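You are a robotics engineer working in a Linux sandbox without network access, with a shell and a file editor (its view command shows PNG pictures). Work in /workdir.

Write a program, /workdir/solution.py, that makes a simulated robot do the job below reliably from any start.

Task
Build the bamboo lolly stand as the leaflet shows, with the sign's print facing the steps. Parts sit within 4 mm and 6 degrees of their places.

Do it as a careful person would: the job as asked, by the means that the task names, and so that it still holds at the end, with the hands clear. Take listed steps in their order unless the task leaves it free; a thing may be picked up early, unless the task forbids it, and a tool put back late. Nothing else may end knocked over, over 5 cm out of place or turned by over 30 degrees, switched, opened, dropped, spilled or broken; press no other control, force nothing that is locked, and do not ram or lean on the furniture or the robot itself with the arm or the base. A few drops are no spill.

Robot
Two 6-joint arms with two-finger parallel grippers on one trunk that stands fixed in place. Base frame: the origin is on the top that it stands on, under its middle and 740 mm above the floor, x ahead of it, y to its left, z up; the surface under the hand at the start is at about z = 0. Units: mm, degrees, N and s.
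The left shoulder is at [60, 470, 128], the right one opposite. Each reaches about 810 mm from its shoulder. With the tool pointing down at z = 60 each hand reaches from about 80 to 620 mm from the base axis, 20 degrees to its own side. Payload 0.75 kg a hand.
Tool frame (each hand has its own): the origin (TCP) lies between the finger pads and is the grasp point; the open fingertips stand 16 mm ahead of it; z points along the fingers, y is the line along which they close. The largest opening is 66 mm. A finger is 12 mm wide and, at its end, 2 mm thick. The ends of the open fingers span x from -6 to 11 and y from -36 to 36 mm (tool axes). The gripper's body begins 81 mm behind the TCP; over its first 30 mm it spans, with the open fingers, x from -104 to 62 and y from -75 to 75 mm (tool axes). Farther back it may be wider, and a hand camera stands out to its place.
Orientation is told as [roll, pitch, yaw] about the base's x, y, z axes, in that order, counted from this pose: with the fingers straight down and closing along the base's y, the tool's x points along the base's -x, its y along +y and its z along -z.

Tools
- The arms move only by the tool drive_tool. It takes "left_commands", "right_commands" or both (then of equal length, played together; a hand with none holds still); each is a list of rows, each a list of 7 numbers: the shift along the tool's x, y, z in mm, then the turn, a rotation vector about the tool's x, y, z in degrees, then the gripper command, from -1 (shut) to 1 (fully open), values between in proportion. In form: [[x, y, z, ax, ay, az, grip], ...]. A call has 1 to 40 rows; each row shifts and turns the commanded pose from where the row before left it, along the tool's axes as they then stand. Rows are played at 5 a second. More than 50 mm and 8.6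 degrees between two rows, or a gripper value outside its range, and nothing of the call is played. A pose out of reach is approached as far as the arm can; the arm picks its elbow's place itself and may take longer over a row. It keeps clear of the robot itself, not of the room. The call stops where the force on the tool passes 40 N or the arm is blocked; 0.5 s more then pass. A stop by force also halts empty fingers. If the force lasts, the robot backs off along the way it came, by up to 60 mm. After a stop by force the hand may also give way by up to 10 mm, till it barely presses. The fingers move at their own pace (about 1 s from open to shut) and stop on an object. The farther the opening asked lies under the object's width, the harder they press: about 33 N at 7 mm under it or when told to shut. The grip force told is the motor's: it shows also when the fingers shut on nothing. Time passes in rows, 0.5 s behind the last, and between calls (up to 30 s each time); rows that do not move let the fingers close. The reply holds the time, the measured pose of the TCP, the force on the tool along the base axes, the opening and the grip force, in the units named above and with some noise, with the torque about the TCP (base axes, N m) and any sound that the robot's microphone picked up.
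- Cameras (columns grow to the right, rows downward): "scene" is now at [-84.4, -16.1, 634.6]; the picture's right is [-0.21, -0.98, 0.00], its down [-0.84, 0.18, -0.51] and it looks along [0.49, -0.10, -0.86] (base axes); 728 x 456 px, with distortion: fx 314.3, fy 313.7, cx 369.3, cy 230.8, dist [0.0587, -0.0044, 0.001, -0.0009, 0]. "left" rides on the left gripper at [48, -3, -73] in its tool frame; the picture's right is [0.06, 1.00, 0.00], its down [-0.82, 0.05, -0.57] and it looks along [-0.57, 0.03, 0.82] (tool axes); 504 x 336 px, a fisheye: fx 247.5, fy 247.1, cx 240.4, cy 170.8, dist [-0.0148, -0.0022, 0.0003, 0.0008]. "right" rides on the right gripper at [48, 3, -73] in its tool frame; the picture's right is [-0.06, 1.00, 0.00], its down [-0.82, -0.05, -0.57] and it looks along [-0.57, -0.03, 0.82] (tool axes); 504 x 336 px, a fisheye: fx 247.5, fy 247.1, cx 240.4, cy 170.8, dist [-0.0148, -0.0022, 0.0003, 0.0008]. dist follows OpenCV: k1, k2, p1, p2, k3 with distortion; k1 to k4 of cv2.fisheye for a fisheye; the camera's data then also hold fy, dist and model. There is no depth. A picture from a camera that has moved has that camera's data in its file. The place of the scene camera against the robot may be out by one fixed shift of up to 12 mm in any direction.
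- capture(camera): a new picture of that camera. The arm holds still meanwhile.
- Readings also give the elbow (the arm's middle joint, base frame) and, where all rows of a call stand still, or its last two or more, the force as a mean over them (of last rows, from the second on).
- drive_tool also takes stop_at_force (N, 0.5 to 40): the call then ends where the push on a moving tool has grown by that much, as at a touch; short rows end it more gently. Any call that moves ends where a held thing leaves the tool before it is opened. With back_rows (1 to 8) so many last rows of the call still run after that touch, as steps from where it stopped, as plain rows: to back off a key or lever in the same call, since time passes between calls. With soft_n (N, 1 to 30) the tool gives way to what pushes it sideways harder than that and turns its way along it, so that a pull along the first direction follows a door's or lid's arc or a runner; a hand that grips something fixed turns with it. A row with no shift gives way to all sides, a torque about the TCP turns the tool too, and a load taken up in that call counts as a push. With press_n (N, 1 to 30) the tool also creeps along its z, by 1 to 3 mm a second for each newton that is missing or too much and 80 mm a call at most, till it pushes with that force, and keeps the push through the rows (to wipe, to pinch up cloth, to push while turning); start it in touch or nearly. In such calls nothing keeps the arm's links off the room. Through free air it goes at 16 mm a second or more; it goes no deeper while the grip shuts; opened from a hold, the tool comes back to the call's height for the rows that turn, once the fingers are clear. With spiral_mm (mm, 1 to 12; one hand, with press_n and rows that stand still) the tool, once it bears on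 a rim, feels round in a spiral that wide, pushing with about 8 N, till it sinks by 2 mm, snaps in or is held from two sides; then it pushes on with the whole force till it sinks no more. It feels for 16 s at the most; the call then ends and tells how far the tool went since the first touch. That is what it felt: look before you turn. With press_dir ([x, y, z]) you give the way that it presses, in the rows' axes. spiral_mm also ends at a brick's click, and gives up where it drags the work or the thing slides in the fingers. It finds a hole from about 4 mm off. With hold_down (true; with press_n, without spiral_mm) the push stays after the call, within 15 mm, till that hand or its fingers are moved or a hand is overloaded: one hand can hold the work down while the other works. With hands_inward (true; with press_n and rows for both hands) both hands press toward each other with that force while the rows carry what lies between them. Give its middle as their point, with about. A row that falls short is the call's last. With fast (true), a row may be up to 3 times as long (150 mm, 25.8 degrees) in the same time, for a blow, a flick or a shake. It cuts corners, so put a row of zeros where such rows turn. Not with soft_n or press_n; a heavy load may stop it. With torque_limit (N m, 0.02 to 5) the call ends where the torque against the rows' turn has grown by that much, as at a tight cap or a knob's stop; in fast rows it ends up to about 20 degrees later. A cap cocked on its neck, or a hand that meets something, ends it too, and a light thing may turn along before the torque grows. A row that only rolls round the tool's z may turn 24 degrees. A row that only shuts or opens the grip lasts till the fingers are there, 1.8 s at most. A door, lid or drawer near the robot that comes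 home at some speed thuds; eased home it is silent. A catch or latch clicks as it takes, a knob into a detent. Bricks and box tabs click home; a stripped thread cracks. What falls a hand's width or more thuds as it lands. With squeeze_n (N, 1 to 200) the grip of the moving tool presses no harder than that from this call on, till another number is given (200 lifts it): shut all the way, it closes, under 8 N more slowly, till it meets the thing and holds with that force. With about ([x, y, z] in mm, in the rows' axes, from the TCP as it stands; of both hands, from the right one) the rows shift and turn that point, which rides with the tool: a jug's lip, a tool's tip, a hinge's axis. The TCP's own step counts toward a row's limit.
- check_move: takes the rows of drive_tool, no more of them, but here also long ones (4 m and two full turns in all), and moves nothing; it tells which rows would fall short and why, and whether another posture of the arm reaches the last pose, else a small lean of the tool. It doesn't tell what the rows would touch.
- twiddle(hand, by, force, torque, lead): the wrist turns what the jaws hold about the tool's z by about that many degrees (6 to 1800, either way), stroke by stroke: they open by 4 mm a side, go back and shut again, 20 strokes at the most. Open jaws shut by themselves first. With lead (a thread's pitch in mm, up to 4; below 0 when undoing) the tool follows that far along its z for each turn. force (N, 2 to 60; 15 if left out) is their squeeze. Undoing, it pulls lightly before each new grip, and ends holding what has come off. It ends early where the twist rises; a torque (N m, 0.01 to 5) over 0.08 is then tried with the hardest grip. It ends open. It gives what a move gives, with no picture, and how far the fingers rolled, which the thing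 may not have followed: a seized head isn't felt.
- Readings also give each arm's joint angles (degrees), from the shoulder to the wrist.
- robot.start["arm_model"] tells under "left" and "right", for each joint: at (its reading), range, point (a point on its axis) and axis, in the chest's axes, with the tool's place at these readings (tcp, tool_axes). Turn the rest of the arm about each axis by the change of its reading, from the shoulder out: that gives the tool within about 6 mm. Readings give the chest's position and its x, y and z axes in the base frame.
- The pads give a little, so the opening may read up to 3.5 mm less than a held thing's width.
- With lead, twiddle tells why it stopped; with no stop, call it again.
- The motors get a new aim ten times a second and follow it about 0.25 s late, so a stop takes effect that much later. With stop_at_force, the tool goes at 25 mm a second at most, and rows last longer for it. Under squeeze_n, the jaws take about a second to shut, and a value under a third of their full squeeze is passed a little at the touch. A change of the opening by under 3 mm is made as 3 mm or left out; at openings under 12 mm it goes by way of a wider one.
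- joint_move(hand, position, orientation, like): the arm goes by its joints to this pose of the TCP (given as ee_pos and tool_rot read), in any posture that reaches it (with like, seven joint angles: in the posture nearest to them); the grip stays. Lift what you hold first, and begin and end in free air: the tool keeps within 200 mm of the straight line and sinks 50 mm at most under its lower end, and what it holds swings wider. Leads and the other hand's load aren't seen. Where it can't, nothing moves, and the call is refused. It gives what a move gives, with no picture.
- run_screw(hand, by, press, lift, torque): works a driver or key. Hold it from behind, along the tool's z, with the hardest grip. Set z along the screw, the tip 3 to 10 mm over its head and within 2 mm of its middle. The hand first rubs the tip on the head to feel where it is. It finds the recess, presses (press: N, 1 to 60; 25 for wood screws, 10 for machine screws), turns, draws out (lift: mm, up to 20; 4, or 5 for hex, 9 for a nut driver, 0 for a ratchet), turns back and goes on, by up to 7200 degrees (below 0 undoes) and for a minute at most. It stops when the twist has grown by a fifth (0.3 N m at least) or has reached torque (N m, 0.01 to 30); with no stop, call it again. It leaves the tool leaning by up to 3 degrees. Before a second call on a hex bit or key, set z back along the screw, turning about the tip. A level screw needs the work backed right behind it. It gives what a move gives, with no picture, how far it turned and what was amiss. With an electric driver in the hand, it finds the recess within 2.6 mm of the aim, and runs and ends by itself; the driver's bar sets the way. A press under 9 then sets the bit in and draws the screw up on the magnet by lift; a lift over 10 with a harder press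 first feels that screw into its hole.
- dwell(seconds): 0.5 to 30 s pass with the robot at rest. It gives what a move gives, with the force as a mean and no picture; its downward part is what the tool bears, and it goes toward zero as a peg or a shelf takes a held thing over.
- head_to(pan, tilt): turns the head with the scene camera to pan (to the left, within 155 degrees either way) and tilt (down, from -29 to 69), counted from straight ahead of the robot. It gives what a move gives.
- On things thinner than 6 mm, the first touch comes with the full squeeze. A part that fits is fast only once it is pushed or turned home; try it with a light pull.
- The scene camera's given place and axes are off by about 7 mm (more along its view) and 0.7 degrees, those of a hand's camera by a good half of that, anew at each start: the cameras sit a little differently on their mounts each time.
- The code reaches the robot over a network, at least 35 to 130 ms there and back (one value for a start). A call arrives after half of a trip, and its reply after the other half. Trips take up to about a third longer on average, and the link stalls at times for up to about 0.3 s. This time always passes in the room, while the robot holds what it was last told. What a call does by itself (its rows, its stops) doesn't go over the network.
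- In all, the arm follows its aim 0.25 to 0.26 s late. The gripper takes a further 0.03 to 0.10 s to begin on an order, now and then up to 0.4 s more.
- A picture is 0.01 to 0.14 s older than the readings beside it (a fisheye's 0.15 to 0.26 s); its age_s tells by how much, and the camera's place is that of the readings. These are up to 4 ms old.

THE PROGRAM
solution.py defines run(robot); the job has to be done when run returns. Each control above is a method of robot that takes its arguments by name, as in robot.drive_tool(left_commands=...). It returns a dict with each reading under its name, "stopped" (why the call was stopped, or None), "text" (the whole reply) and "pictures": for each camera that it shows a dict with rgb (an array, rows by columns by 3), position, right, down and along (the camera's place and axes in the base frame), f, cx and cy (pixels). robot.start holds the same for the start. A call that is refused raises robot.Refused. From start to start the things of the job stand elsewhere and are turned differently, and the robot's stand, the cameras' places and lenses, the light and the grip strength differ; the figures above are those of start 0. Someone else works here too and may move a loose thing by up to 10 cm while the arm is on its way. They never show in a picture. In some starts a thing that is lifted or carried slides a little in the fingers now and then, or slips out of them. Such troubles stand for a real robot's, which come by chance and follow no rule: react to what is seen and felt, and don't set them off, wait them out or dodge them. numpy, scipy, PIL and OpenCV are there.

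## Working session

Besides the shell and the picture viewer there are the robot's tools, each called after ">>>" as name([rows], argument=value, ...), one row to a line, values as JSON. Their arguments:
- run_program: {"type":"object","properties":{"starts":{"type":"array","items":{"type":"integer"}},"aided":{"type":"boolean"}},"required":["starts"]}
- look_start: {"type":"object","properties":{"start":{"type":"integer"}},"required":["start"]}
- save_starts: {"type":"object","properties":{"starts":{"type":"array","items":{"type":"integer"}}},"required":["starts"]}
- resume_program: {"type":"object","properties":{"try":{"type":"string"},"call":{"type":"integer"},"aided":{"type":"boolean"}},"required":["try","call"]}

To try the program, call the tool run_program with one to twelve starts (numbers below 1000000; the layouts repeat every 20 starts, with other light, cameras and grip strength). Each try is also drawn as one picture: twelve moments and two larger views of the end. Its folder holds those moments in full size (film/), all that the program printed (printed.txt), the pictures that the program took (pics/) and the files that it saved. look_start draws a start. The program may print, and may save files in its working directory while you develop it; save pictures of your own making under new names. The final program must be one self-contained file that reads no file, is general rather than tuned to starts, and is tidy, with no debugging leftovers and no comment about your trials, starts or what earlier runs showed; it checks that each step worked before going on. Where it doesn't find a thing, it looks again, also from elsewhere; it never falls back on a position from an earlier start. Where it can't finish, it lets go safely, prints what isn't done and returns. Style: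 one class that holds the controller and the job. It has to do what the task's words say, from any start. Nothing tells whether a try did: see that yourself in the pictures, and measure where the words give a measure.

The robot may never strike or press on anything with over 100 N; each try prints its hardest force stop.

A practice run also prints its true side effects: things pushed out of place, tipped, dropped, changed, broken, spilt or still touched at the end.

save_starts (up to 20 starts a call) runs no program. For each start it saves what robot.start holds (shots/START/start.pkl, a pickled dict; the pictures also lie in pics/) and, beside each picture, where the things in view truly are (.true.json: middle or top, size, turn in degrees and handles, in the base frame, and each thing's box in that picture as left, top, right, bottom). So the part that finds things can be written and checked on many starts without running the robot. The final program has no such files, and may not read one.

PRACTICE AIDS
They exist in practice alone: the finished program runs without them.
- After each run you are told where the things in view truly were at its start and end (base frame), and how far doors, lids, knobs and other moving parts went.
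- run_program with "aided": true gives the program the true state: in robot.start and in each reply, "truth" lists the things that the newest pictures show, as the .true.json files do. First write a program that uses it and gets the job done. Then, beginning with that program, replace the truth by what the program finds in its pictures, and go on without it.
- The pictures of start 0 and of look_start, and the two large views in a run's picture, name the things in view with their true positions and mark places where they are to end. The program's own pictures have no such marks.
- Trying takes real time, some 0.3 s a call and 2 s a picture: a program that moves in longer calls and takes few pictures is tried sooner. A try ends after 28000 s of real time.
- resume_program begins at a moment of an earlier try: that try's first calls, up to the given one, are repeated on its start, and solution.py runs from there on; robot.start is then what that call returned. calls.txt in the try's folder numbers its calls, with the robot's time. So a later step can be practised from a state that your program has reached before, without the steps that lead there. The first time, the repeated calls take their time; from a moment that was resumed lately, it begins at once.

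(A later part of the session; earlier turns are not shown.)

```bash
cd /workdir && cat src/d_search.py src/e_motion.py
```

```text
    # ---- Search ----

    def probes(self, thing):
        """Points within a thing and its load, and for each how much each material there speaks for the thing."""
        if thing.kind == 'leaflet':
            patches = [(patch, 1) for patch in LEAFLET_PICTURES] + [(patch, -1) for patch in LEAFLET_BLANKS]
            points = np.vstack([np.vstack([oblong(*patch), patch[:2]]) for patch, _ in patches])
            signs = np.repeat([sign for _, sign in patches], 5)
            return carry(LEAFLET_FACE, np.c_[points, 0 * signs]), np.outer(signs, [1.7, 0, 1.7, 0])
        points, votes = [], []
        for member in self.family(thing):
            solids = [solid for solid in SHAPES[member.kind].solids if solid.material != HOLE]
            count = 70 if member is thing else 12
            sizes = np.array([solid.radius for solid in solids]) ** 1.2
            for solid in self.random.choice(solids, count, p=sizes / sizes.sum()):
                point = self.random.dirichlet(np.full(len(solid.corners), 1.2 / len(solid.corners))) @ solid.corners
                point += 1.5 * np.sign(solid.middle - point)
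                points.append(point if member is thing else carry(self.local(member), point))
            vote = {WOOD: [1, 0, .3, .3], BLUE: [0, 1, .6, 0], CANE: [.3, 0, 1, 0]}[solids[0].material]
            votes += [vote] * count
        return np.array(points), np.array(votes)

    def clues(self, view):
        """The chances of the materials, lowered where known things explain them, and how far the sight is free."""
        size = view.chances.shape[1::-1]
        pixels = np.mgrid[1:size[1]:3, 1:size[0]:3][::-1].transpose(1, 2, 0)
        met = cast(self.all_bodies(), self.pose(view.frame), sight_lines(view.lens, pixels.reshape(-1, 2)))
        free, material = (cv2.resize(rows.reshape(pixels.shape[:2]).astype(np.float32), size, interpolation=cv2.INTER_NEAREST_EXACT)
                          for rows in met[:2])
        chances = view.chances.copy()
        for known in WOOD, BLUE, CANE:
            chances[cv2.dilate(np.isin(material, (known, PAPER, ROOM)).astype(np.uint8), np.ones((5, 5))) > 0, known - WOOD] *= .35
        return Record(lens=view.lens, camera=self.pose(view.frame), chances=chances, free=free)

    def seeds(self, thing, clue, points, colour, count):
        """Random poses of a thing: at rest with one of its points on a pixel of its colour, or near where it is held."""
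        loose, draw = thing.kind in PARTS, self.random
        if self.holder(thing):
            pose, tool = self.pose(thing), self.pose(self.holder(thing).tool)
            turns = Rotation.from_rotvec(np.outer(draw.normal(size=count) * draw.random(count), tool[:3, Y])).as_matrix()
            slides = draw.normal(size=(count, 3)) * [25, 0, 25] * draw.random((count, 1))
            return turns @ pose[:3, :3], carry(tool, slides) + turns @ (pose - tool)[:3, 3]
        rows, columns = np.nonzero(clue.chances[..., colour] > .5)
        pixels = np.vstack([np.c_[columns, rows], [clue.lens['cx'], clue.lens['cy']]])
        lines = sight_lines(clue.lens, draw.choice(pixels, count)) @ clue.camera[:3, :3].T
        turns = Rotation.from_rotvec(np.outer(draw.uniform(0, 2 * np.pi, count), [0, 0, 1])).as_matrix()
        if loose:
            tilts = Rotation.from_rotvec(draw.normal(size=(count, 3)) * draw.random((count, 1)) ** 3 * .8).as_matrix()
            turns = turns @ tilts @ draw.choice(PARTS[thing.kind].rests, count)[:, :3, :3]
        heights = 110 * draw.random(count) ** 4 - (turns[:, Z] @ SHAPES[thing.kind].corners.T).min(1) if loose else 0
        anchors = np.einsum('nij,nj->ni', turns, draw.choice(points, count))
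        distances = (anchors[:, Z] + heights - clue.camera[2, 3]) / np.minimum(lines[:, Z], -.01)
        return turns, clue.camera[:3, 3] + lines * distances[:, None] - anchors

    def guesses(self, thing, views):
        """The few poses at which a thing covers its colours best."""
        points, votes = self.probes(thing)
        clues, colour, middle = [self.clues(view) for view in views], np.argmax(votes[0]), points.mean(0)
        holder = self.holder(thing)
        loose = thing.kind in PARTS and not holder
        plane = (self.pose(holder.tool) @ turn(X, np.pi / 2))[:3, :3] if holder else np.eye(3)

        def score(turns, places):
            world = points @ turns.transpose(0, 2, 1) + places[:, None]
            total, count = .1, .5
            for clue in clues:
                seen = carry(inverse(clue.camera), world)
                pixels = project(clue.lens, seen)
                shows = (unit(seen)[..., Z] > RIM) & (sample(clue.free, pixels) > np.linalg.norm(seen, axis=-1) - 8)
                total, count = total + (sample(clue.blurred, pixels) * votes).sum(-1) * shows, count + shows
            return (total / count).mean(1)

        seeds = [self.seeds(thing, clue, points[votes[:, colour] > 0], colour, 5000) for clue in clues]
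        turns, places = map(np.concatenate, zip(*seeds))
        for size, keep in zip(np.geomspace(12 if thing.kind in PARTS else 20, 1.5, 24), np.geomspace(500, 60, 24).astype(int)):
            for clue in clues:
                clue.blurred = cv2.GaussianBlur(clue.chances, (0, 0), size / 4)
            scores = score(turns, places)
            best = np.argsort(-scores)[:keep]
            turns, places, scores = turns[best], places[best], scores[best]
            for _ in range(6 if loose else 3):
                steps = self.random.normal(size=(keep, 6)) * spread(size / 2, loose * size / 3, loose * size / 2, size / 2)
                twisted = Rotation.from_rotvec(steps[:, 3:] @ plane.T).as_matrix() @ turns
                moved = places + steps[:, :3] @ plane.T + (turns - twisted) @ middle
                gained = score(twisted, moved)
                better = gained > scores
                turns[better], places[better], scores[better] = twisted[better], moved[better], gained[better]
        poses = []
        for index in np.argsort(-scores):
            pose = shift(*places[index])
            pose[:3, :3] = turns[index]
            apart = all(abs(carry(pose, points) - carry(other, points)).max() > 12 for other in poses)
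            if apart and scores[index] > max(.36, .8 * scores.max()):
                poses.append(pose)
        return poses[:5]

    def search(self, thing, views, poses):
        """Tries a lost thing, with what it carries, at some poses, and keeps the one at which its edges fit best."""
        holder, loose = self.holder(thing), thing.kind in PARTS
        if thing.kind == 'leaflet':
            for pose in [pose for pose in poses if pose[:3, 3] @ pose[:3, Y] > 0][:1]:
                self.put(thing, None, pose, np.zeros(6))
            return
        if thing.kind == 'base':
            poses = [pose @ half for pose in poses[:2] for half in (np.eye(4), HALF_TURN)]
        parent, doubt = holder and holder.tool, spread(4, 4, 5, 5) if loose else spread(7, 0, 0, 3)
        if holder:
            closing = self.local(thing)[Y, :3] ** 2
            doubt = np.r_[5 - 4.3 * closing, (1 + 4 * closing) * DEG]
        before, results = (thing.parent, thing.local, self.error, self.covariance, thing.fits), []
        for pose in poses + [self.pose(thing)]:
            self.error, self.covariance = before[2].copy(), before[3].copy()
            self.put(thing, parent, inverse(self.pose(parent)) @ pose, doubt)
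            self.study(views, self.family(thing))
            if (self.fit(thing) or 0) > FITS + .1:
                results.append((self.fit(thing), parent, thing.local, self.error, self.covariance, thing.fits))
        thing.lost = not results
        _, thing.parent, thing.local, self.error, self.covariance, thing.fits = max(
            results, key=lambda each: each[0], default=(0, *before))

    def gaze_at(self, pan, tilt):
        if (pan, tilt) != self.gaze:
            self.note(self.robot.head_to(pan=pan, tilt=tilt))
            self.loosen(self.head, spread(2, 2, .3, .3))
            self.gaze = pan, tilt

    def find_carriers(self, eyes, kinds=('pole board', 'rail board', 'base', 'leaflet')):
        views = self.capture(eyes)
        self.study(views, self.present())
        for thing in map(self.carriers.get, kinds):
            if not thing.lost:
                self.follow(thing, views)
            if thing.lost:
                self.search(thing, views, self.guesses(thing, views))
        return not any(thing.lost for thing in self.carriers.values())

    def hunt(self, part):
        """Searches for a lost part: from afar by its colour, then from close by, and from other sides if that fails."""
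        holder = self.holder(part)
        if holder:
            side = np.sign(holder.shoulder[Y])
            self.travel(holder, self.joints_for(holder, shift(230, side * 150, 330) @ turn(Z, -side * 50 * DEG) @ turn(Y, np.pi)))
        last, close = middle_of(part.kind, self.pose(part)) * [1, 1, bool(holder)], False
        for attempt in range(8):
            views = self.look(self.arms + [None])
            poses = self.guesses(part, views)
            if close:
                self.search(part, views, poses)
                if not part.lost:
                    return
            close = bool(poses or holder or not attempt)
            scatter = self.random.normal(size=3) * [60, 100, 0] * np.sqrt(attempt) * (not holder)
            spot = middle_of(part.kind, poses[0]) if poses else np.clip(last + scatter, [60, -500, 0], [520, 500, 400])
            for arm in sorted(self.arms, key=lambda each: np.linalg.norm(each.shoulder - spot)):
                options = list(islice(self.outlooks(arm, spot, (230, 600), (.5, 1.3), self.obstacles(arm)), 1 + 2 * attempt))
                if options and not arm.part:
                    self.travel(arm, options[self.random.integers(len(options))][1])
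        raise LookupError(f'a {part.kind} is nowhere to be seen')

    def survey(self):
        """Looks over the table with the arms aside, searches for whatever is lost, and notes which parts are in place."""
        self.gaze_at(*GAZES[0])
        self.find_carriers([None], ('pole board', 'rail board', 'base'))
        for arm in self.arms:
            self.park(arm)
        for gaze in GAZES:
            self.gaze_at(*gaze)
            if self.find_carriers([None]) or self.find_carriers([None] + self.arms):
                break
        self.gaze_at(*GAZES[0])
        for part in self.parts:
            if part.parent in self.things and part.parent.lost:
                if not part.done:
                    self.attach(part, None)
                    part.lost = True
        if self.base.lost:
            raise LookupError('the base is nowhere to be seen')
        views = self.look([None] + self.arms)
        for part in self.parts:
            if not part.lost:
                self.follow(part, views)
        for part in sorted(self.parts, key=lambda each: each.kind == 'pole'):
            if part.lost:
                self.hunt(part)
        for part in self.parts:
            self.appraise(part)

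    # ---- Motion ----

    def other(self, arm):
        return self.arms[arm is self.arms[0]]

    def command(self, arm, joints, lead):
        """The pose to ask for so that soft joints, moving the way that lead tells, come to these angles."""
        tool, axes, pivots, _ = self.forward(arm, joints)
        loads = (1, pivots[1:3].mean(0), 7.85), (2, pivots[2:4].mean(0), 7.35), (4, tool[:3, 3] - 110 * tool[:3, Z], 7.85)
        moments = sum((np.cross(middle - pivots, [0, 0, -weight]) * axes).sum(1) * (np.arange(6) <= link)
                      for link, middle, weight in loads) / 1000
        lag = SAG + SAG_RATE * moments + lead * (FRICTION + FRICTION_RATE * abs(moments))
        return shift(*arm.shoulder) @ self.forward(arm, joints + lag + arm.bias)[0]

    def drive(self, arm, aims):
        """Plays commanded poses as rows. After a stop, the commanded pose is no longer known."""
        if arm.aim is None:
            arm.aim = self.command(arm, arm.joints, 0)
            angles = Rotation.from_matrix((arm.aim @ turn(Y, np.pi))[:3, :3]).as_euler('xyz', degrees=True)
            self.note(self.robot.joint_move(hand=arm.name, position=arm.aim[:3, 3].tolist(),
                                            orientation=angles.tolist(), like=list(arm.angles)))
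        rows = []
        for aim in aims:
            start, aim = arm.aim, arm.aim if aim is None else aim
            step = vector_of(inverse(start) @ aim)
            count = int(max(np.linalg.norm(step[:3]) / 49, np.linalg.norm(step[3:]) / (8.4 * DEG))) + 1
            for share in np.arange(1, count + 1) / count:
                pose = between(start, aim, share)
                step, arm.aim = vector_of(inverse(arm.aim) @ pose), pose
                rows.append([*step[:3].tolist(), *(step[3:] / DEG).tolist(), 2 * arm.opening / OPEN - 1])
        for first in range(0, len(rows), 40):
            aim, arm.aim = arm.aim, None
            reply = self.robot.drive_tool(**{arm.name + '_commands': rows[first:first + 40]})
            if not reply['stopped']:
                arm.aim = aim
            self.note(reply)
            if reply['stopped']:
                raise RuntimeError(f'the {arm.name} arm was stopped: {reply["stopped"]}')

    def play(self, arm, path, jiggle=0.):
        """Follows joint angles, one set a row. A jiggle of the roll makes the arm heed even very small steps."""
        aims, lead = [], np.zeros(6)
        for number, (before, joints) in enumerate(zip([arm.joints] + path, path)):
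            lead = np.clip(lead + (joints - before) / (.1 * DEG), -1, 1)
            roll = jiggle * (-1) ** number * (number < len(path) - 1)
            aims.append(self.command(arm, joints, lead) @ turn(Z, roll))
        self.drive(arm, aims)

    def move(self, arm, tool, step=12., fine=False):
        """Takes the tool straight to a pose. Fine moves are made in free air, and teach what lag is left."""
        start = self.pose(arm.tool)
        way = vector_of(inverse(start) @ tool)
        count = int(max(np.linalg.norm(way[:3]), 200 * np.linalg.norm(way[3:])) / step) + 1
        stances = [self.stance(arm, between(start, tool, share), slack=1) for share in np.arange(1, count + 1) / count]
        path = [joints for joints, _ in stances]
        if max(cost for _, cost in stances) == np.inf or abs(np.diff([arm.joints] + path, axis=0)).max() > 30 * DEG:
            raise RuntimeError(f'the {arm.name} arm cannot move that way')
        self.play(arm, path + path[-1:] * (3 if fine else 2), jiggle=1.4 * DEG * fine)
        if fine:
            arm.bias += .4 * np.clip(path[-1] - arm.joints, -.6 * DEG, .6 * DEG)

    def wiggle(self, arm, tool):
        """Circles a little about a pose, so that a part which hangs on a rim or a chamfer slips in."""
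        shares = np.linspace(0, 1, 24)
        offsets = 2.6 * np.sin(np.pi * shares) * np.exp(6j * np.pi * shares)
        path = [self.joints_for(arm, shift(offset.real, offset.imag) @ tool) for offset in offsets]
        self.play(arm, path + path[-1:])

    def set_opening(self, arm, opening):
        arm.opening = min(opening, OPEN)
        self.drive(arm, [None] * 2)

    def stance(self, arm, tool, slack=0.):
        """The joints for a pose of the tool and how awkward they are, which is infinite out of reach.

        Plans keep a reserve to the arm's bounds; a slack of 1 uses it up.
        """
        joints = self.joints_for(arm, tool)
        bend, wrist = (joints[2] - CRANK) / DEG, joints[4] / DEG
        margin = min((joints - arm.limits[:, 0]).min(), (arm.limits[:, 1] - joints).min()) / DEG
        if bend < 27 - 9 * slack or wrist < 20 - 9 * slack or margin < 8 - 6 * slack:
            return joints, np.inf
        strain = np.maximum([(62 - bend) / 28, (45 - wrist) / 22, (16 - margin) / 8, *(abs(joints[3::2]) / DEG / [110, 260])], 0)
        return joints, strain @ strain

    def loaded_bodies(self, arm, joints=None):
        """The arm with what it holds."""
        bodies = self.arm_bodies(arm, joints, max(arm.width, arm.opening))
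        return bodies + ([(arm.part.kind, dict(bodies)['gripper'] @ self.local(arm.part))] if arm.part else [])

    def obstacles(self, arm):
        return self.furniture([each.part for each in self.arms if each.part]) + self.loaded_bodies(self.other(arm))

    def room(self, arm, joints, obstacles, enough):
        bodies = self.loaded_bodies(arm, joints)
        return min(clearance(bodies, obstacles, enough), lowest(bodies))

    def sweep(self, arm, start, end):
        """How far the fingers go between two sets of joint angles, with turns counted at 150 mm a radian."""
        tools = [self.forward(arm, joints)[0] for joints in np.linspace(start, end, 5)]
        steps = np.array([vector_of(inverse(one) @ other) for one, other in zip(tools, tools[1:])])
        return 4 * np.linalg.norm(steps[:, :3], axis=1).max(), 600 * np.linalg.norm(steps[:, 3:], axis=1).max()

    def raised(self, arm, joints):
        """Some joint angles that hold the tool higher, perhaps farther back, and not much turned."""
        tool = self.local(arm.mount) @ self.forward(arm, joints + self.error[arm.links.rows])[0]
        directions = np.array([-tool[:3, Z], unit((arm.shoulder - tool[:3, 3]) * [1, 1, 0]), [0, 0, 1]])
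        for _ in range(20):
            way = (self.random.random(3) ** [4, 3, 1] * [90, 140, 150] + [0, 0, 40]) @ directions
            way[:2] += self.random.normal(size=2) * 60 * self.random.random() ** 3
            higher, cost = self.stance(arm, shift(*way) @ tool, slack=.5)
            if cost < np.inf and abs(higher - joints).max() < np.pi / 2:
                return higher
        return joints - np.array([0, 12, 0, 0, 0, 0]) * DEG

    def route(self, arm, goal):
        """Joint angles to pass on the way to a goal, keeping well away from everything except over the two ends."""
        obstacles, start = self.obstacles(arm), arm.joints
        ends = [(self.forward(arm, joints)[0], self.room(arm, joints, obstacles, 60)) for joints in (start, goal)]

        def free(one, other):
            length, share = sum(self.sweep(arm, one, other)) + 1, 0
            while share < 1:
                joints = one + share * (other - one)
                tool = self.forward(arm, joints)[0]
                needed = min([margin] + [gap - 3 + margin / 120 * np.linalg.norm((tool - end)[:3, 3] * [1, 1, .06])
                                         for end, gap in ends])
                gap = self.room(arm, joints, obstacles, needed + 45)
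                if gap < needed:
                    return False
                share += (gap - needed + 9) / length
            return True

        for margin in 55, 35, 20, 10:
            if free(start, goal):
                return [goal]
            trees = [[start]], [[goal]]
            for attempt in range(70):
                growing, opposite = trees[attempt % 2], trees[1 - attempt % 2]
                chain = growing[int(len(growing) * self.random.random() ** 2)]
                via = self.raised(arm, chain[-1])
                if len(chain) < 4 and free(chain[-1], via):
                    growing.append(chain + [via])
                    for other in sorted(opposite, key=len)[:5]:
                        if free(via, other[-1]):
                            return (growing[-1] + other[::-1])[::1 - 2 * (attempt % 2)][1:]
        raise RuntimeError(f'there is no free way for the {arm.name} arm')

    def travel(self, arm, goal):
        stops, path = self.route(arm, goal), []
        for start, end in zip([arm.joints] + stops, stops):
            length, turning = self.sweep(arm, start, end)
            count = int(max(length / 27, turning / 14) * (1.3 if arm.part else 1)) + 2
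            path += [start + (end - start) * share ** 2 * (3 - 2 * share) for share in np.arange(1, count + 1) / count]
        arm.bias /= 2
        self.play(arm, path + path[-1:])

    def park(self, arm):
        """Takes a hand out of the head's view, to where its own camera sees the table."""
        side = np.sign(arm.shoulder[Y])
        goal = self.joints_for(arm, shift(260, side * 380, 320) @ turn(Z, -side * 35 * DEG) @ turn(Y, np.pi))
        if abs(goal - arm.joints).max() > 5 * DEG:
            self.travel(arm, goal)
        if not arm.part and arm.opening < OPEN:
            self.set_opening(arm, OPEN)

    def withdraw(self, arm):
        """Takes a hand out of a tight spot: upwards with what it holds, or else back along its loosened fingers."""
        if self.room(arm, None, self.obstacles(arm), 25) >= 25:
            return
        if not arm.part and arm.opening < arm.width - 3:
            self.set_opening(arm, arm.width + 12)
        tool = self.pose(arm.tool)
        ways = [shift(z=45) @ tool] if arm.part else [tool @ shift(z=-STAND_OFF), tool @ shift(z=-25), shift(z=30) @ tool]
        for way in ways:
            if self.stance(arm, way, slack=.9)[1] < np.inf:
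                return self.move(arm, way, step=7)
```

```bash
cd /workdir && cat src/f_plan.py src/g_job.py
```

```text
    # ---- Planning ----

    def fit_grasp(self, arm, part, grasp, poses, lift, obstacles, held=False):
        """The best way for a hand to have a part by a grasp at one of some poses, to lift it there and to stand off.

        Gives the cost, the pose and the opening of the fingers.
        """
        options = []
        for pose in poses:
            tool = pose @ grasp.pose
            tools = tool, tool @ shift(z=-STAND_OFF), shift(z=lift) @ tool
            if tool[2, 2] < .3 and self.stance(arm, tool, held / 2)[1] < np.inf:
                joints, costs = zip(*(self.stance(arm, each, held / 2) for each in tools))
                if max(costs) < np.inf and np.ptp(joints, axis=0).max() < 50 * DEG:
                    options.append((max(costs), pose, joints))
        best = np.inf, None, None
        for cost, pose, joints in sorted(options, key=lambda option: option[0])[:8]:
            around = obstacles + [(part.kind, pose)]
            for extra, penalty in (24, 0), (15, .3), (9, .8):
                if cost + penalty >= best[0]:
                    break
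                opening = min(grasp.width + extra, OPEN)
                gripping, standing = (self.arm_bodies(arm, each, opening) for each in joints[:2])
                if lowest(gripping[:4]) < 0:
                    break
                if clearance(gripping[:4], around, .5) < .5:
                    continue
                body = min(clearance(gripping[4:] + standing[4:], around, 20), lowest(gripping[4:]))
                if body < (4 if held else 8):
                    break
                beside = clearance([(kind, shift(z=6) @ finger) for kind, finger in gripping[:4]] + standing[:4], obstacles, 8)
                total = cost + penalty + ((8 - beside) / 4) ** 2 + ((20 - body) / 10) ** 2
                if beside > 1 and total < best[0]:
                    best = total, pose, opening
        return best

    def taking(self, arm, part, grasp):
        pose = self.pose(part)
        if part.kind == 'pole':
            pose = pose @ turn(Z, np.arctan2(pose[2, Y], pose[2, X]))
        return self.fit_grasp(arm, part, grasp, [pose @ alike for alike in PARTS[part.kind].alike], 45, self.furniture([part]))

    def giving(self, arm, part, grasp, held=False):
        seat, kind = self.seat(part), PARTS[part.kind]
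        return self.fit_grasp(arm, part, grasp, [seat @ alike for alike in kind.alike], kind.depth + 35, self.furniture([part]), held)

    def held_grasp(self, arm):
        return Record(pose=inverse(self.local(arm.part)), width=arm.width + 1, cost=0.)

    def meeting(self, part, holds):
        """A pose in the air at which two hands can have a part at once; holds lists each arm with its grasp."""
        left, right = (grasp[:3, Z] for arm in self.arms for holder, grasp in holds if holder is arm)
        down, across = unit(left + right), unit(right - left)
        upright = np.eye(4)
        upright[:3, :3] = np.cross(across, -down), across, -down
        centre = shift(*-np.mean([grasp[:3, 3] for _, grasp in holds], 0))
        options = []
        for _ in range(150):
            pose = motion(self.random.uniform([170, -90, 170, -.35, -.6, -.7], [340, 90, 330, .35, .6, .7])) @ upright @ centre
            stances = [self.stance(arm, pose @ grasp @ shift(z=-back)) for arm, grasp in holds for back in (0, STAND_OFF)]
            cost = sum(cost for _, cost in stances) / 2 + pose[2, 3] / 200
            if cost < np.inf and all(abs(stances[k][0] - stances[k + 1][0]).max() < 40 * DEG for k in (0, 2)):
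                options.append((cost, pose, stances[0][0], stances[2][0]))
        obstacles = self.furniture([part])
        for cost, pose, *joints in sorted(options, key=lambda option: option[0])[:25]:
            one, other = (self.arm_bodies(arm, each, 45) for (arm, _), each in zip(holds, joints))
            if clearance(one + other + [(part.kind, pose)], obstacles, 45) >= 45 and clearance(one, other, 15) >= 15:
                return pose
        return None

    def handover(self, part, giver, taker):
        """The taker's hold with the pose at which it gets the part from the giver; None if the hands don't fit together."""
        opening, alone = min(taker.grasp.width + 24, OPEN), [(part.kind, np.eye(4))]
        for alike in PARTS[part.kind].alike:
            one, other = giver.grasp.pose, alike @ taker.grasp.pose
            apart = [np.linalg.norm((one - other)[:3] @ [0, 0, -back, 1]) for back in (0, 110)]
            if apart[0] < 24 or apart[1] < 120 or one[:3, Z] @ other[:3, Z] < -.9:
                continue
            hand = self.hand_bodies(other, opening)
            if clearance(self.hand_bodies(one, giver.grasp.width + 14), hand, 14) >= 14 and \
                    clearance(hand[4:], alone, 10) >= 10 and clearance(hand[:4], alone, 3) >= 3:
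                meeting = self.meeting(part, [(giver.arm, one), (taker.arm, other)])
                if meeting is not None:
                    return Record(arm=taker.arm, grasp=taker.grasp, tool=other, opening=opening, meeting=meeting)
        return None

    def plan(self, part):
        """The first two holds of the cheapest way to the seat, with at most two handovers; None where there is none."""
        holder = self.holder(part)
        holds = [Record(arm=arm, grasp=grasp) for arm in self.arms for grasp in PARTS[part.kind].grasps]
        firsts = [Record(arm=holder, grasp=self.held_grasp(holder), cost=0.)] if holder else []
        for hold in [] if holder else holds:
            cost, pose, opening = self.taking(hold.arm, part, hold.grasp)
            if cost < np.inf:
                firsts.append(Record(arm=hold.arm, grasp=hold.grasp, cost=cost + hold.grasp.cost, opening=opening,
                                     tool=inverse(self.pose(part)) @ pose @ hold.grasp.pose))

        def ending(hold):
            return hold.grasp.cost + 2.2 * self.giving(hold.arm, part, hold.grasp, hold.grasp is firsts[0].grasp and bool(holder))[0]

        def cheapest(some, arm, count):
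            return sorted((hold for hold in some if hold.arm is arm and hold.cost < np.inf), key=lambda hold: hold.cost)[:count]

        chains, passing = [(first.cost + ending(first), [first]) for first in firsts], 8 if holder else 4
        if firsts and min(cost for cost, _ in chains) > passing:
            for hold in holds:
                hold.cost = hold.grasp.cost + ending(hold)
            for arm in self.arms:
                between_them = [hold for hold in holds if hold.arm is not arm]
                chains += [(first.cost + last.cost + passing, [first, last])
                           for first in cheapest(firsts, arm, 60) for last in cheapest(holds, self.other(arm), 80)]
                chains += [(first.cost + middle.grasp.cost + last.cost + passing + 8, [first, middle, last])
                           for first in cheapest(firsts, arm, 6) for middle in between_them for last in cheapest(holds, arm, 12)]
        known = {}
        for cost, chain in sorted(chains, key=lambda each: each[0]):
            links = [(id(giver), id(taker)) for giver, taker in zip(chain, chain[1:])]
            for link, giver, taker in zip(links, chain, chain[1:]):
                if link not in known:
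                    known[link] = self.handover(part, giver, taker)
                if not known[link]:
                    break
            else:
                if cost < np.inf:
                    return chain[0], known[links[0]] if links else None
        return None, None

    def doubt(self, part, covariance):
        """The variance of the level distance between a part and its seat, at the places where they meet."""
        total, jacobian = 0, self.locate(part)[1]
        for support, point in self.supports(part):
            pose, support_jacobian = self.locate(support)
            rates = (adjoint(shift(*-carry(pose, point))) @ (jacobian - support_jacobian))[:2]
            total += np.trace(rates @ covariance @ rates.T)
        return total

    def outlooks(self, arm, target, distances, rises, obstacles):
        """Joint angles from which a free hand looks at a point with room to spare, each with its cost, the easy ones first."""
        options = []
        for _ in range(700):
            azimuth, rise, distance, roll = self.random.uniform(*zip((0, 2 * np.pi), rises, distances, (-np.pi, np.pi)))
            eye = target + distance * np.array([np.cos(azimuth) * np.cos(rise), np.sin(azimuth) * np.cos(rise), np.sin(rise)])
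            joints, cost = self.stance(arm, aimed(eye, target, roll) @ turn(X, -12 * DEG) @ inverse(self.local(arm.eye)))
            if cost < 3:
                options.append((cost + abs(joints - arm.joints).sum() / 8 + max(distance - 300, 0) / 60, joints))
        return (option for option in sorted(options, key=lambda option: option[0]) if self.room(arm, option[1], obstacles, 40) >= 40)

    def viewpoint(self, arm, part, busy):
        """The joint angles from which a free hand sees best how a part stands to its seat, clear of the busy arm."""
        things = [part] + [thing for thing in self.family(self.base) if thing is not part]
        target = np.mean([carry(self.pose(support), point) for support, point in self.supports(part)], 0) + [0, 0, 25]
        options = list(islice(self.outlooks(arm, target, (170, 360), (.15, 1), self.obstacles(arm) + busy), 24))
        now, view, scores = arm.joints, Record(lens=arm.lens, arm=arm, frame=arm.eye), []
        for cost, joints in options:
            arm.joints = joints
            marks = self.outline(view, things)
            information = 0 * self.covariance
            if len(marks.owner):
                _, marks.screws, rates = self.linearise(view, things, marks)
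                information = rates.T @ (rates * self.trust(marks)[:, None] / 2)
            scores.append((self.doubt(part, self.informed(information)) * (1 + cost / 8), joints))
        arm.joints = now
        return min(scores, key=lambda score: score[0], default=(0, None))[1]

    # ---- The job ----

    def supports(self, part):
        """What a part goes into or onto: each a thing and a point on it."""
        if part.kind == 'side':
            return [(self.base, np.array([part.place * SIDE_X, SIDE_Y + end, BASE_TOP])) for end in (-50, 50)]
        if part.kind == 'pole':
            return [(self.base, np.array([part.place * POLE_X, POLE_Y, BASE_TOP]))]
        below = sorted((other for other in self.parts if other.kind == ('side' if part.kind == 'rail' else 'pole')),
                       key=lambda other: other.place)
        if part.kind == 'rail':
            return [(side, np.array([0, (part.place - 1) * STEP_LENGTH, STEP_HEIGHTS[part.place] + TENON])) for side in below]
        return [(pole, np.array([0, 0, POLE_LENGTH])) for pole in below]

    @staticmethod
    def design(part):
        """A part's place on the base, as the leaflet has it."""
        if part.kind == 'side':
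            return shift(part.place * SIDE_X, SIDE_Y, SIDE_FLOOR)
        if part.kind == 'rail':
            return shift(0, SIDE_Y + (part.place - 1) * STEP_LENGTH, SIDE_FLOOR + STEP_HEIGHTS[part.place])
        if part.kind == 'pole':
            return shift(part.place * POLE_X, POLE_Y, POLE_FLOOR)
        return shift(0, POLE_Y, POLE_FLOOR + POLE_LENGTH)

    def seat(self, part):
        """Where a part has to go, given how the parts under it truly stand."""
        seat = self.pose(self.base) @ self.design(part)
        if part.kind in ('side', 'pole'):
            return seat
        one, other = (carry(inverse(seat) @ self.pose(support), point) for support, point in self.supports(part))
        return seat @ shift(*(one + other)[:2] / 2) @ turn(Z, np.arctan2(*(other - one)[1::-1]))

    def nearest(self, part, pose):
        """Of the poses at which a part is alike to this one, the one that is nearest to its present turn."""
        now = self.pose(part)
        if part.kind == 'pole':
            relative = inverse(pose) @ now
            return pose @ turn(Z, np.arctan2(relative[1, 0] - relative[0, 1], relative[0, 0] + relative[1, 1]))
        return max((pose @ alike for alike in PARTS[part.kind].alike), key=lambda each: np.trace(each[:3, :3].T @ now[:3, :3]))

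    def misses(self, part, pose):
        """How far a part's points that meet its supports lie from where they would at a pose."""
        pose = self.nearest(part, pose)
        points = np.array([carry(self.pose(support), point) for support, point in self.supports(part)])
        return carry(self.pose(part) @ inverse(pose), points) - points

    def appraise(self, part):
        """Notes whether a part sits in its place. One that carries parts which do so is left alone."""
        if part.place is None or part.lost or self.holder(part):
            part.done = False
            return
        design = self.nearest(part, self.pose(self.base) @ self.design(part))
        offset = inverse(design) @ self.pose(part)
        miss = np.linalg.norm(middle_of(part.kind, offset) - SHAPES[part.kind].middle)
        part.done = miss < 3.4 and np.linalg.norm(vector_of(offset)[3:]) < 4.5 * DEG and \
            abs(self.misses(part, design)[:, Z]).max() < 4
        if part.done and part.parent is not self.base:
            self.attach(part, self.base)

    def reach_for(self, arm, part, hold):
        """Brings open fingers round a part, looking again on the way, and shuts them."""
        needed = [part.parent, part] if part.parent in self.things else [part]
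        arm.opening = hold.opening
        self.travel(arm, self.joints_for(arm, self.pose(part) @ hold.tool @ shift(z=-STAND_OFF)))
        for back in 24, 0:
            self.loosen(needed[0], spread(1, 0, 0, .3) if len(needed) > 1 else spread(.7, .7, .5, .5))
            self.look([arm, None], needed)
            self.move(arm, self.pose(part) @ hold.tool @ shift(z=-back), step=8, fine=True)
        self.look([arm], [part])
        self.set_opening(arm, 0)
        if abs(arm.width + 1 - hold.grasp.width) > 3.5:
            self.set_opening(arm, hold.opening)
            self.loosen(part, spread(3, 3, 3, 3))
            raise RuntimeError(f'the fingers missed the {part.kind}')
        self.attach(part, arm.tool)
        self.loosen(part, spread(1, 1, 1.5, 1.5))
        arm.part = part

    def let_go(self, arm, opening):
        arm.part = None
        self.set_opening(arm, opening)
        self.move(arm, self.pose(arm.tool) @ shift(z=-STAND_OFF), step=9)

    def pick(self, part, hold):
        arm = hold.arm
        self.park(self.other(arm))
        self.reach_for(arm, part, hold)
        self.move(arm, shift(z=45) @ self.pose(arm.tool), step=6)
        self.loosen(part, spread(.5, .5, 1, 1))
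        self.look([arm, None], [part])

    def pass_over(self, giver, part, hold):
        self.park(hold.arm)
        self.travel(giver, self.joints_for(giver, hold.meeting @ inverse(self.local(part))))
        self.loosen(part, spread(1, 1, 2, 2))
        self.look([giver, None], [part])
        self.reach_for(hold.arm, part, hold)
        self.let_go(giver, giver.width + 14)
        self.loosen(part, spread(.5, .5, 1, 1))
        self.look([giver, hold.arm, None], [part])

    def set_down(self, arm):
        """Lays a held part on a free spot of the table."""
        part, grasp, obstacles, poses = arm.part, self.held_grasp(arm), self.furniture([arm.part]), []
        for rest in self.random.choice(PARTS[part.kind].rests, 500):
            pose = turn(Z, self.random.uniform(0, 2 * np.pi)) @ rest
            low, hand_low = lowest([(part.kind, pose)]), lowest(self.hand_bodies(pose @ grasp.pose, OPEN))
            pose = shift(*self.random.uniform([60, -450], [480, 450]), .5 - min(low, hand_low)) @ pose
            if hand_low > low - 12 and clearance([(part.kind, pose)], obstacles, 25) >= 25:
                poses.append(pose)
        _, pose, opening = self.fit_grasp(arm, part, grasp, poses, 45, obstacles, True)
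        if pose is None:
            raise RuntimeError(f'there is no room to lay the {part.kind} down')
        tool = pose @ inverse(self.local(part))
        self.park(self.other(arm))
        self.travel(arm, self.joints_for(arm, shift(z=45) @ tool))
        self.move(arm, tool, step=5)
        self.attach(part, None)
        self.loosen(part, spread(2, 2, 3, 3))
        self.let_go(arm, opening)

    def put_in(self, arm, part):
        """Lowers a held part into its seat while the other hand watches, and tries again where it sticks."""
        watcher, depth = self.other(arm), PARTS[part.kind].depth
        _, chosen, opening = self.giving(arm, part, self.held_grasp(arm), True)
        if self.room(watcher, None, self.arm_bodies(arm, self.joints_for(arm, chosen @ inverse(self.local(part)))), 90) < 90:
            self.park(watcher)
        watcher.opening = OPEN
        self.travel(arm, self.joints_for(arm, shift(z=depth + 35) @ chosen @ inverse(self.local(part))))
        self.loosen(part, spread(1, 1, 2, 2))
        self.loosen(self.base, spread(1, 0, 0, .3))

        def tool_at(height):
            return shift(z=height) @ self.nearest(part, self.seat(part)) @ inverse(self.local(part))

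        def stuck(height):
            return self.pose(arm.tool)[2, 3] - tool_at(max(height, 0))[2, 3] > 3.5

        def look():
            self.loosen(part, spread(.3, .3, .3, .3))
            self.look([watcher, arm, None], [self.base, part])

        def watch():
            tools = tool_at(depth + 20), tool_at(0), tool_at(0) @ shift(z=-STAND_OFF)
            busy = [body for tool in tools for body in self.loaded_bodies(arm, self.joints_for(arm, tool))]
            joints = self.viewpoint(watcher, part, busy)
            if joints is not None:
                self.travel(watcher, joints)
            look()

        self.look([arm, None], [self.base, part])
        watch()
        for attempt in range(6):
            self.move(arm, tool_at(depth + 18), step=8, fine=True)
            watch() if attempt % 2 == 0 else look()
            for height in 9, 6, 3.5:
                self.move(arm, tool_at(depth + height), step=6, fine=True)
                look()
                if abs(self.misses(part, self.seat(part))[:, :2]).max() < PARTS[part.kind].leeway:
                    break
            for height in depth - 8, -5:
                self.move(arm, tool_at(height), step=3.5)
                if stuck(height):
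                    self.wiggle(arm, tool_at(height))
                    if stuck(height):
                        break
            self.loosen(part, spread(.7, 1, 2, 1))
            self.loosen(self.base, spread(.5, 0, 0, .2))
            look()
            if self.misses(part, self.seat(part))[:, Z].max() < 2.5:
                self.attach(part, self.base)
                self.loosen(part, spread(.7, 1, 1.5, .5))
                self.let_go(arm, opening)
                self.look([watcher, arm, None], [self.base, part])
                return self.appraise(part)
            self.move(arm, shift(z=depth + 28 - self.misses(part, self.seat(part))[:, Z].min()) @ self.pose(arm.tool), step=6)
        raise RuntimeError(f'the {part.kind} does not go in')

    def build_in(self, part):
        """Takes a part to its place, from wherever it is."""
        for arm in self.arms:
            if arm.part and arm.part is not part:
                self.set_down(arm)
        for _ in range(8):
            if part.done:
                return
            first, second = self.plan(part)
            if first is None:
                if self.holder(part):
                    self.set_down(self.holder(part))
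                raise RuntimeError(f'no grasp brings the {part.kind} to its place')
            if first.arm.part is not part:
                self.pick(part, first)
            elif second:
                self.pass_over(first.arm, part, second)
            else:
                self.put_in(first.arm, part)
        raise RuntimeError(f'the {part.kind} does not stay in its place')

    def open_parts(self):
        """The parts that are still to be put in, in the leaflet's order. One that carries finished parts is left alone."""
        carrying = {'side': 'rail', 'pole': 'sign'}
        return [part for part in self.parts if not part.done and
                not any(other.done and other.kind == carrying.get(part.kind) for other in self.parts)]

    def assign_places(self):
        """Of the two sides and the two poles, the one for the far end of the base goes first."""
        far = np.sign((self.pose(self.base)[:3, 3] - self.arms[0].shoulder) @ self.pose(self.base)[:3, X])
        for part, place in zip(self.parts, (far, -far, 0, 1, 2, far, -far, 0)):
            if part.place is None:
                part.place = place

    def attempt(self, action, *arguments):
        """Does something, and tells of any trouble instead of giving up."""
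        try:
            return action(*arguments)
        except (RuntimeError, LookupError, self.robot.Refused) as trouble:
            print(f'Trouble: {trouble}.')
            return None

    def work(self):
        """Surveys the table and does the steps that are open. True if there were none."""
        self.survey()
        self.assign_places()
        parts = self.open_parts()
        for part in parts:
            self.build_in(part)
        return not parts

    def run(self):
        for _ in range(ROUNDS):
            if self.attempt(self.work):
                break
            for arm in self.arms:
                self.attempt(self.withdraw, arm)
        for arm in self.arms:
            if arm.part:
                self.attempt(self.set_down, arm)
        for arm in self.arms:
            self.attempt(self.park, arm)
        missing = [part.kind for part in self.parts if not part.done]
        print(f'Not in place: {", ".join(missing)}.' if missing else 'The stand is built.')


def run(robot):
    StandBuilder(robot).run()
```

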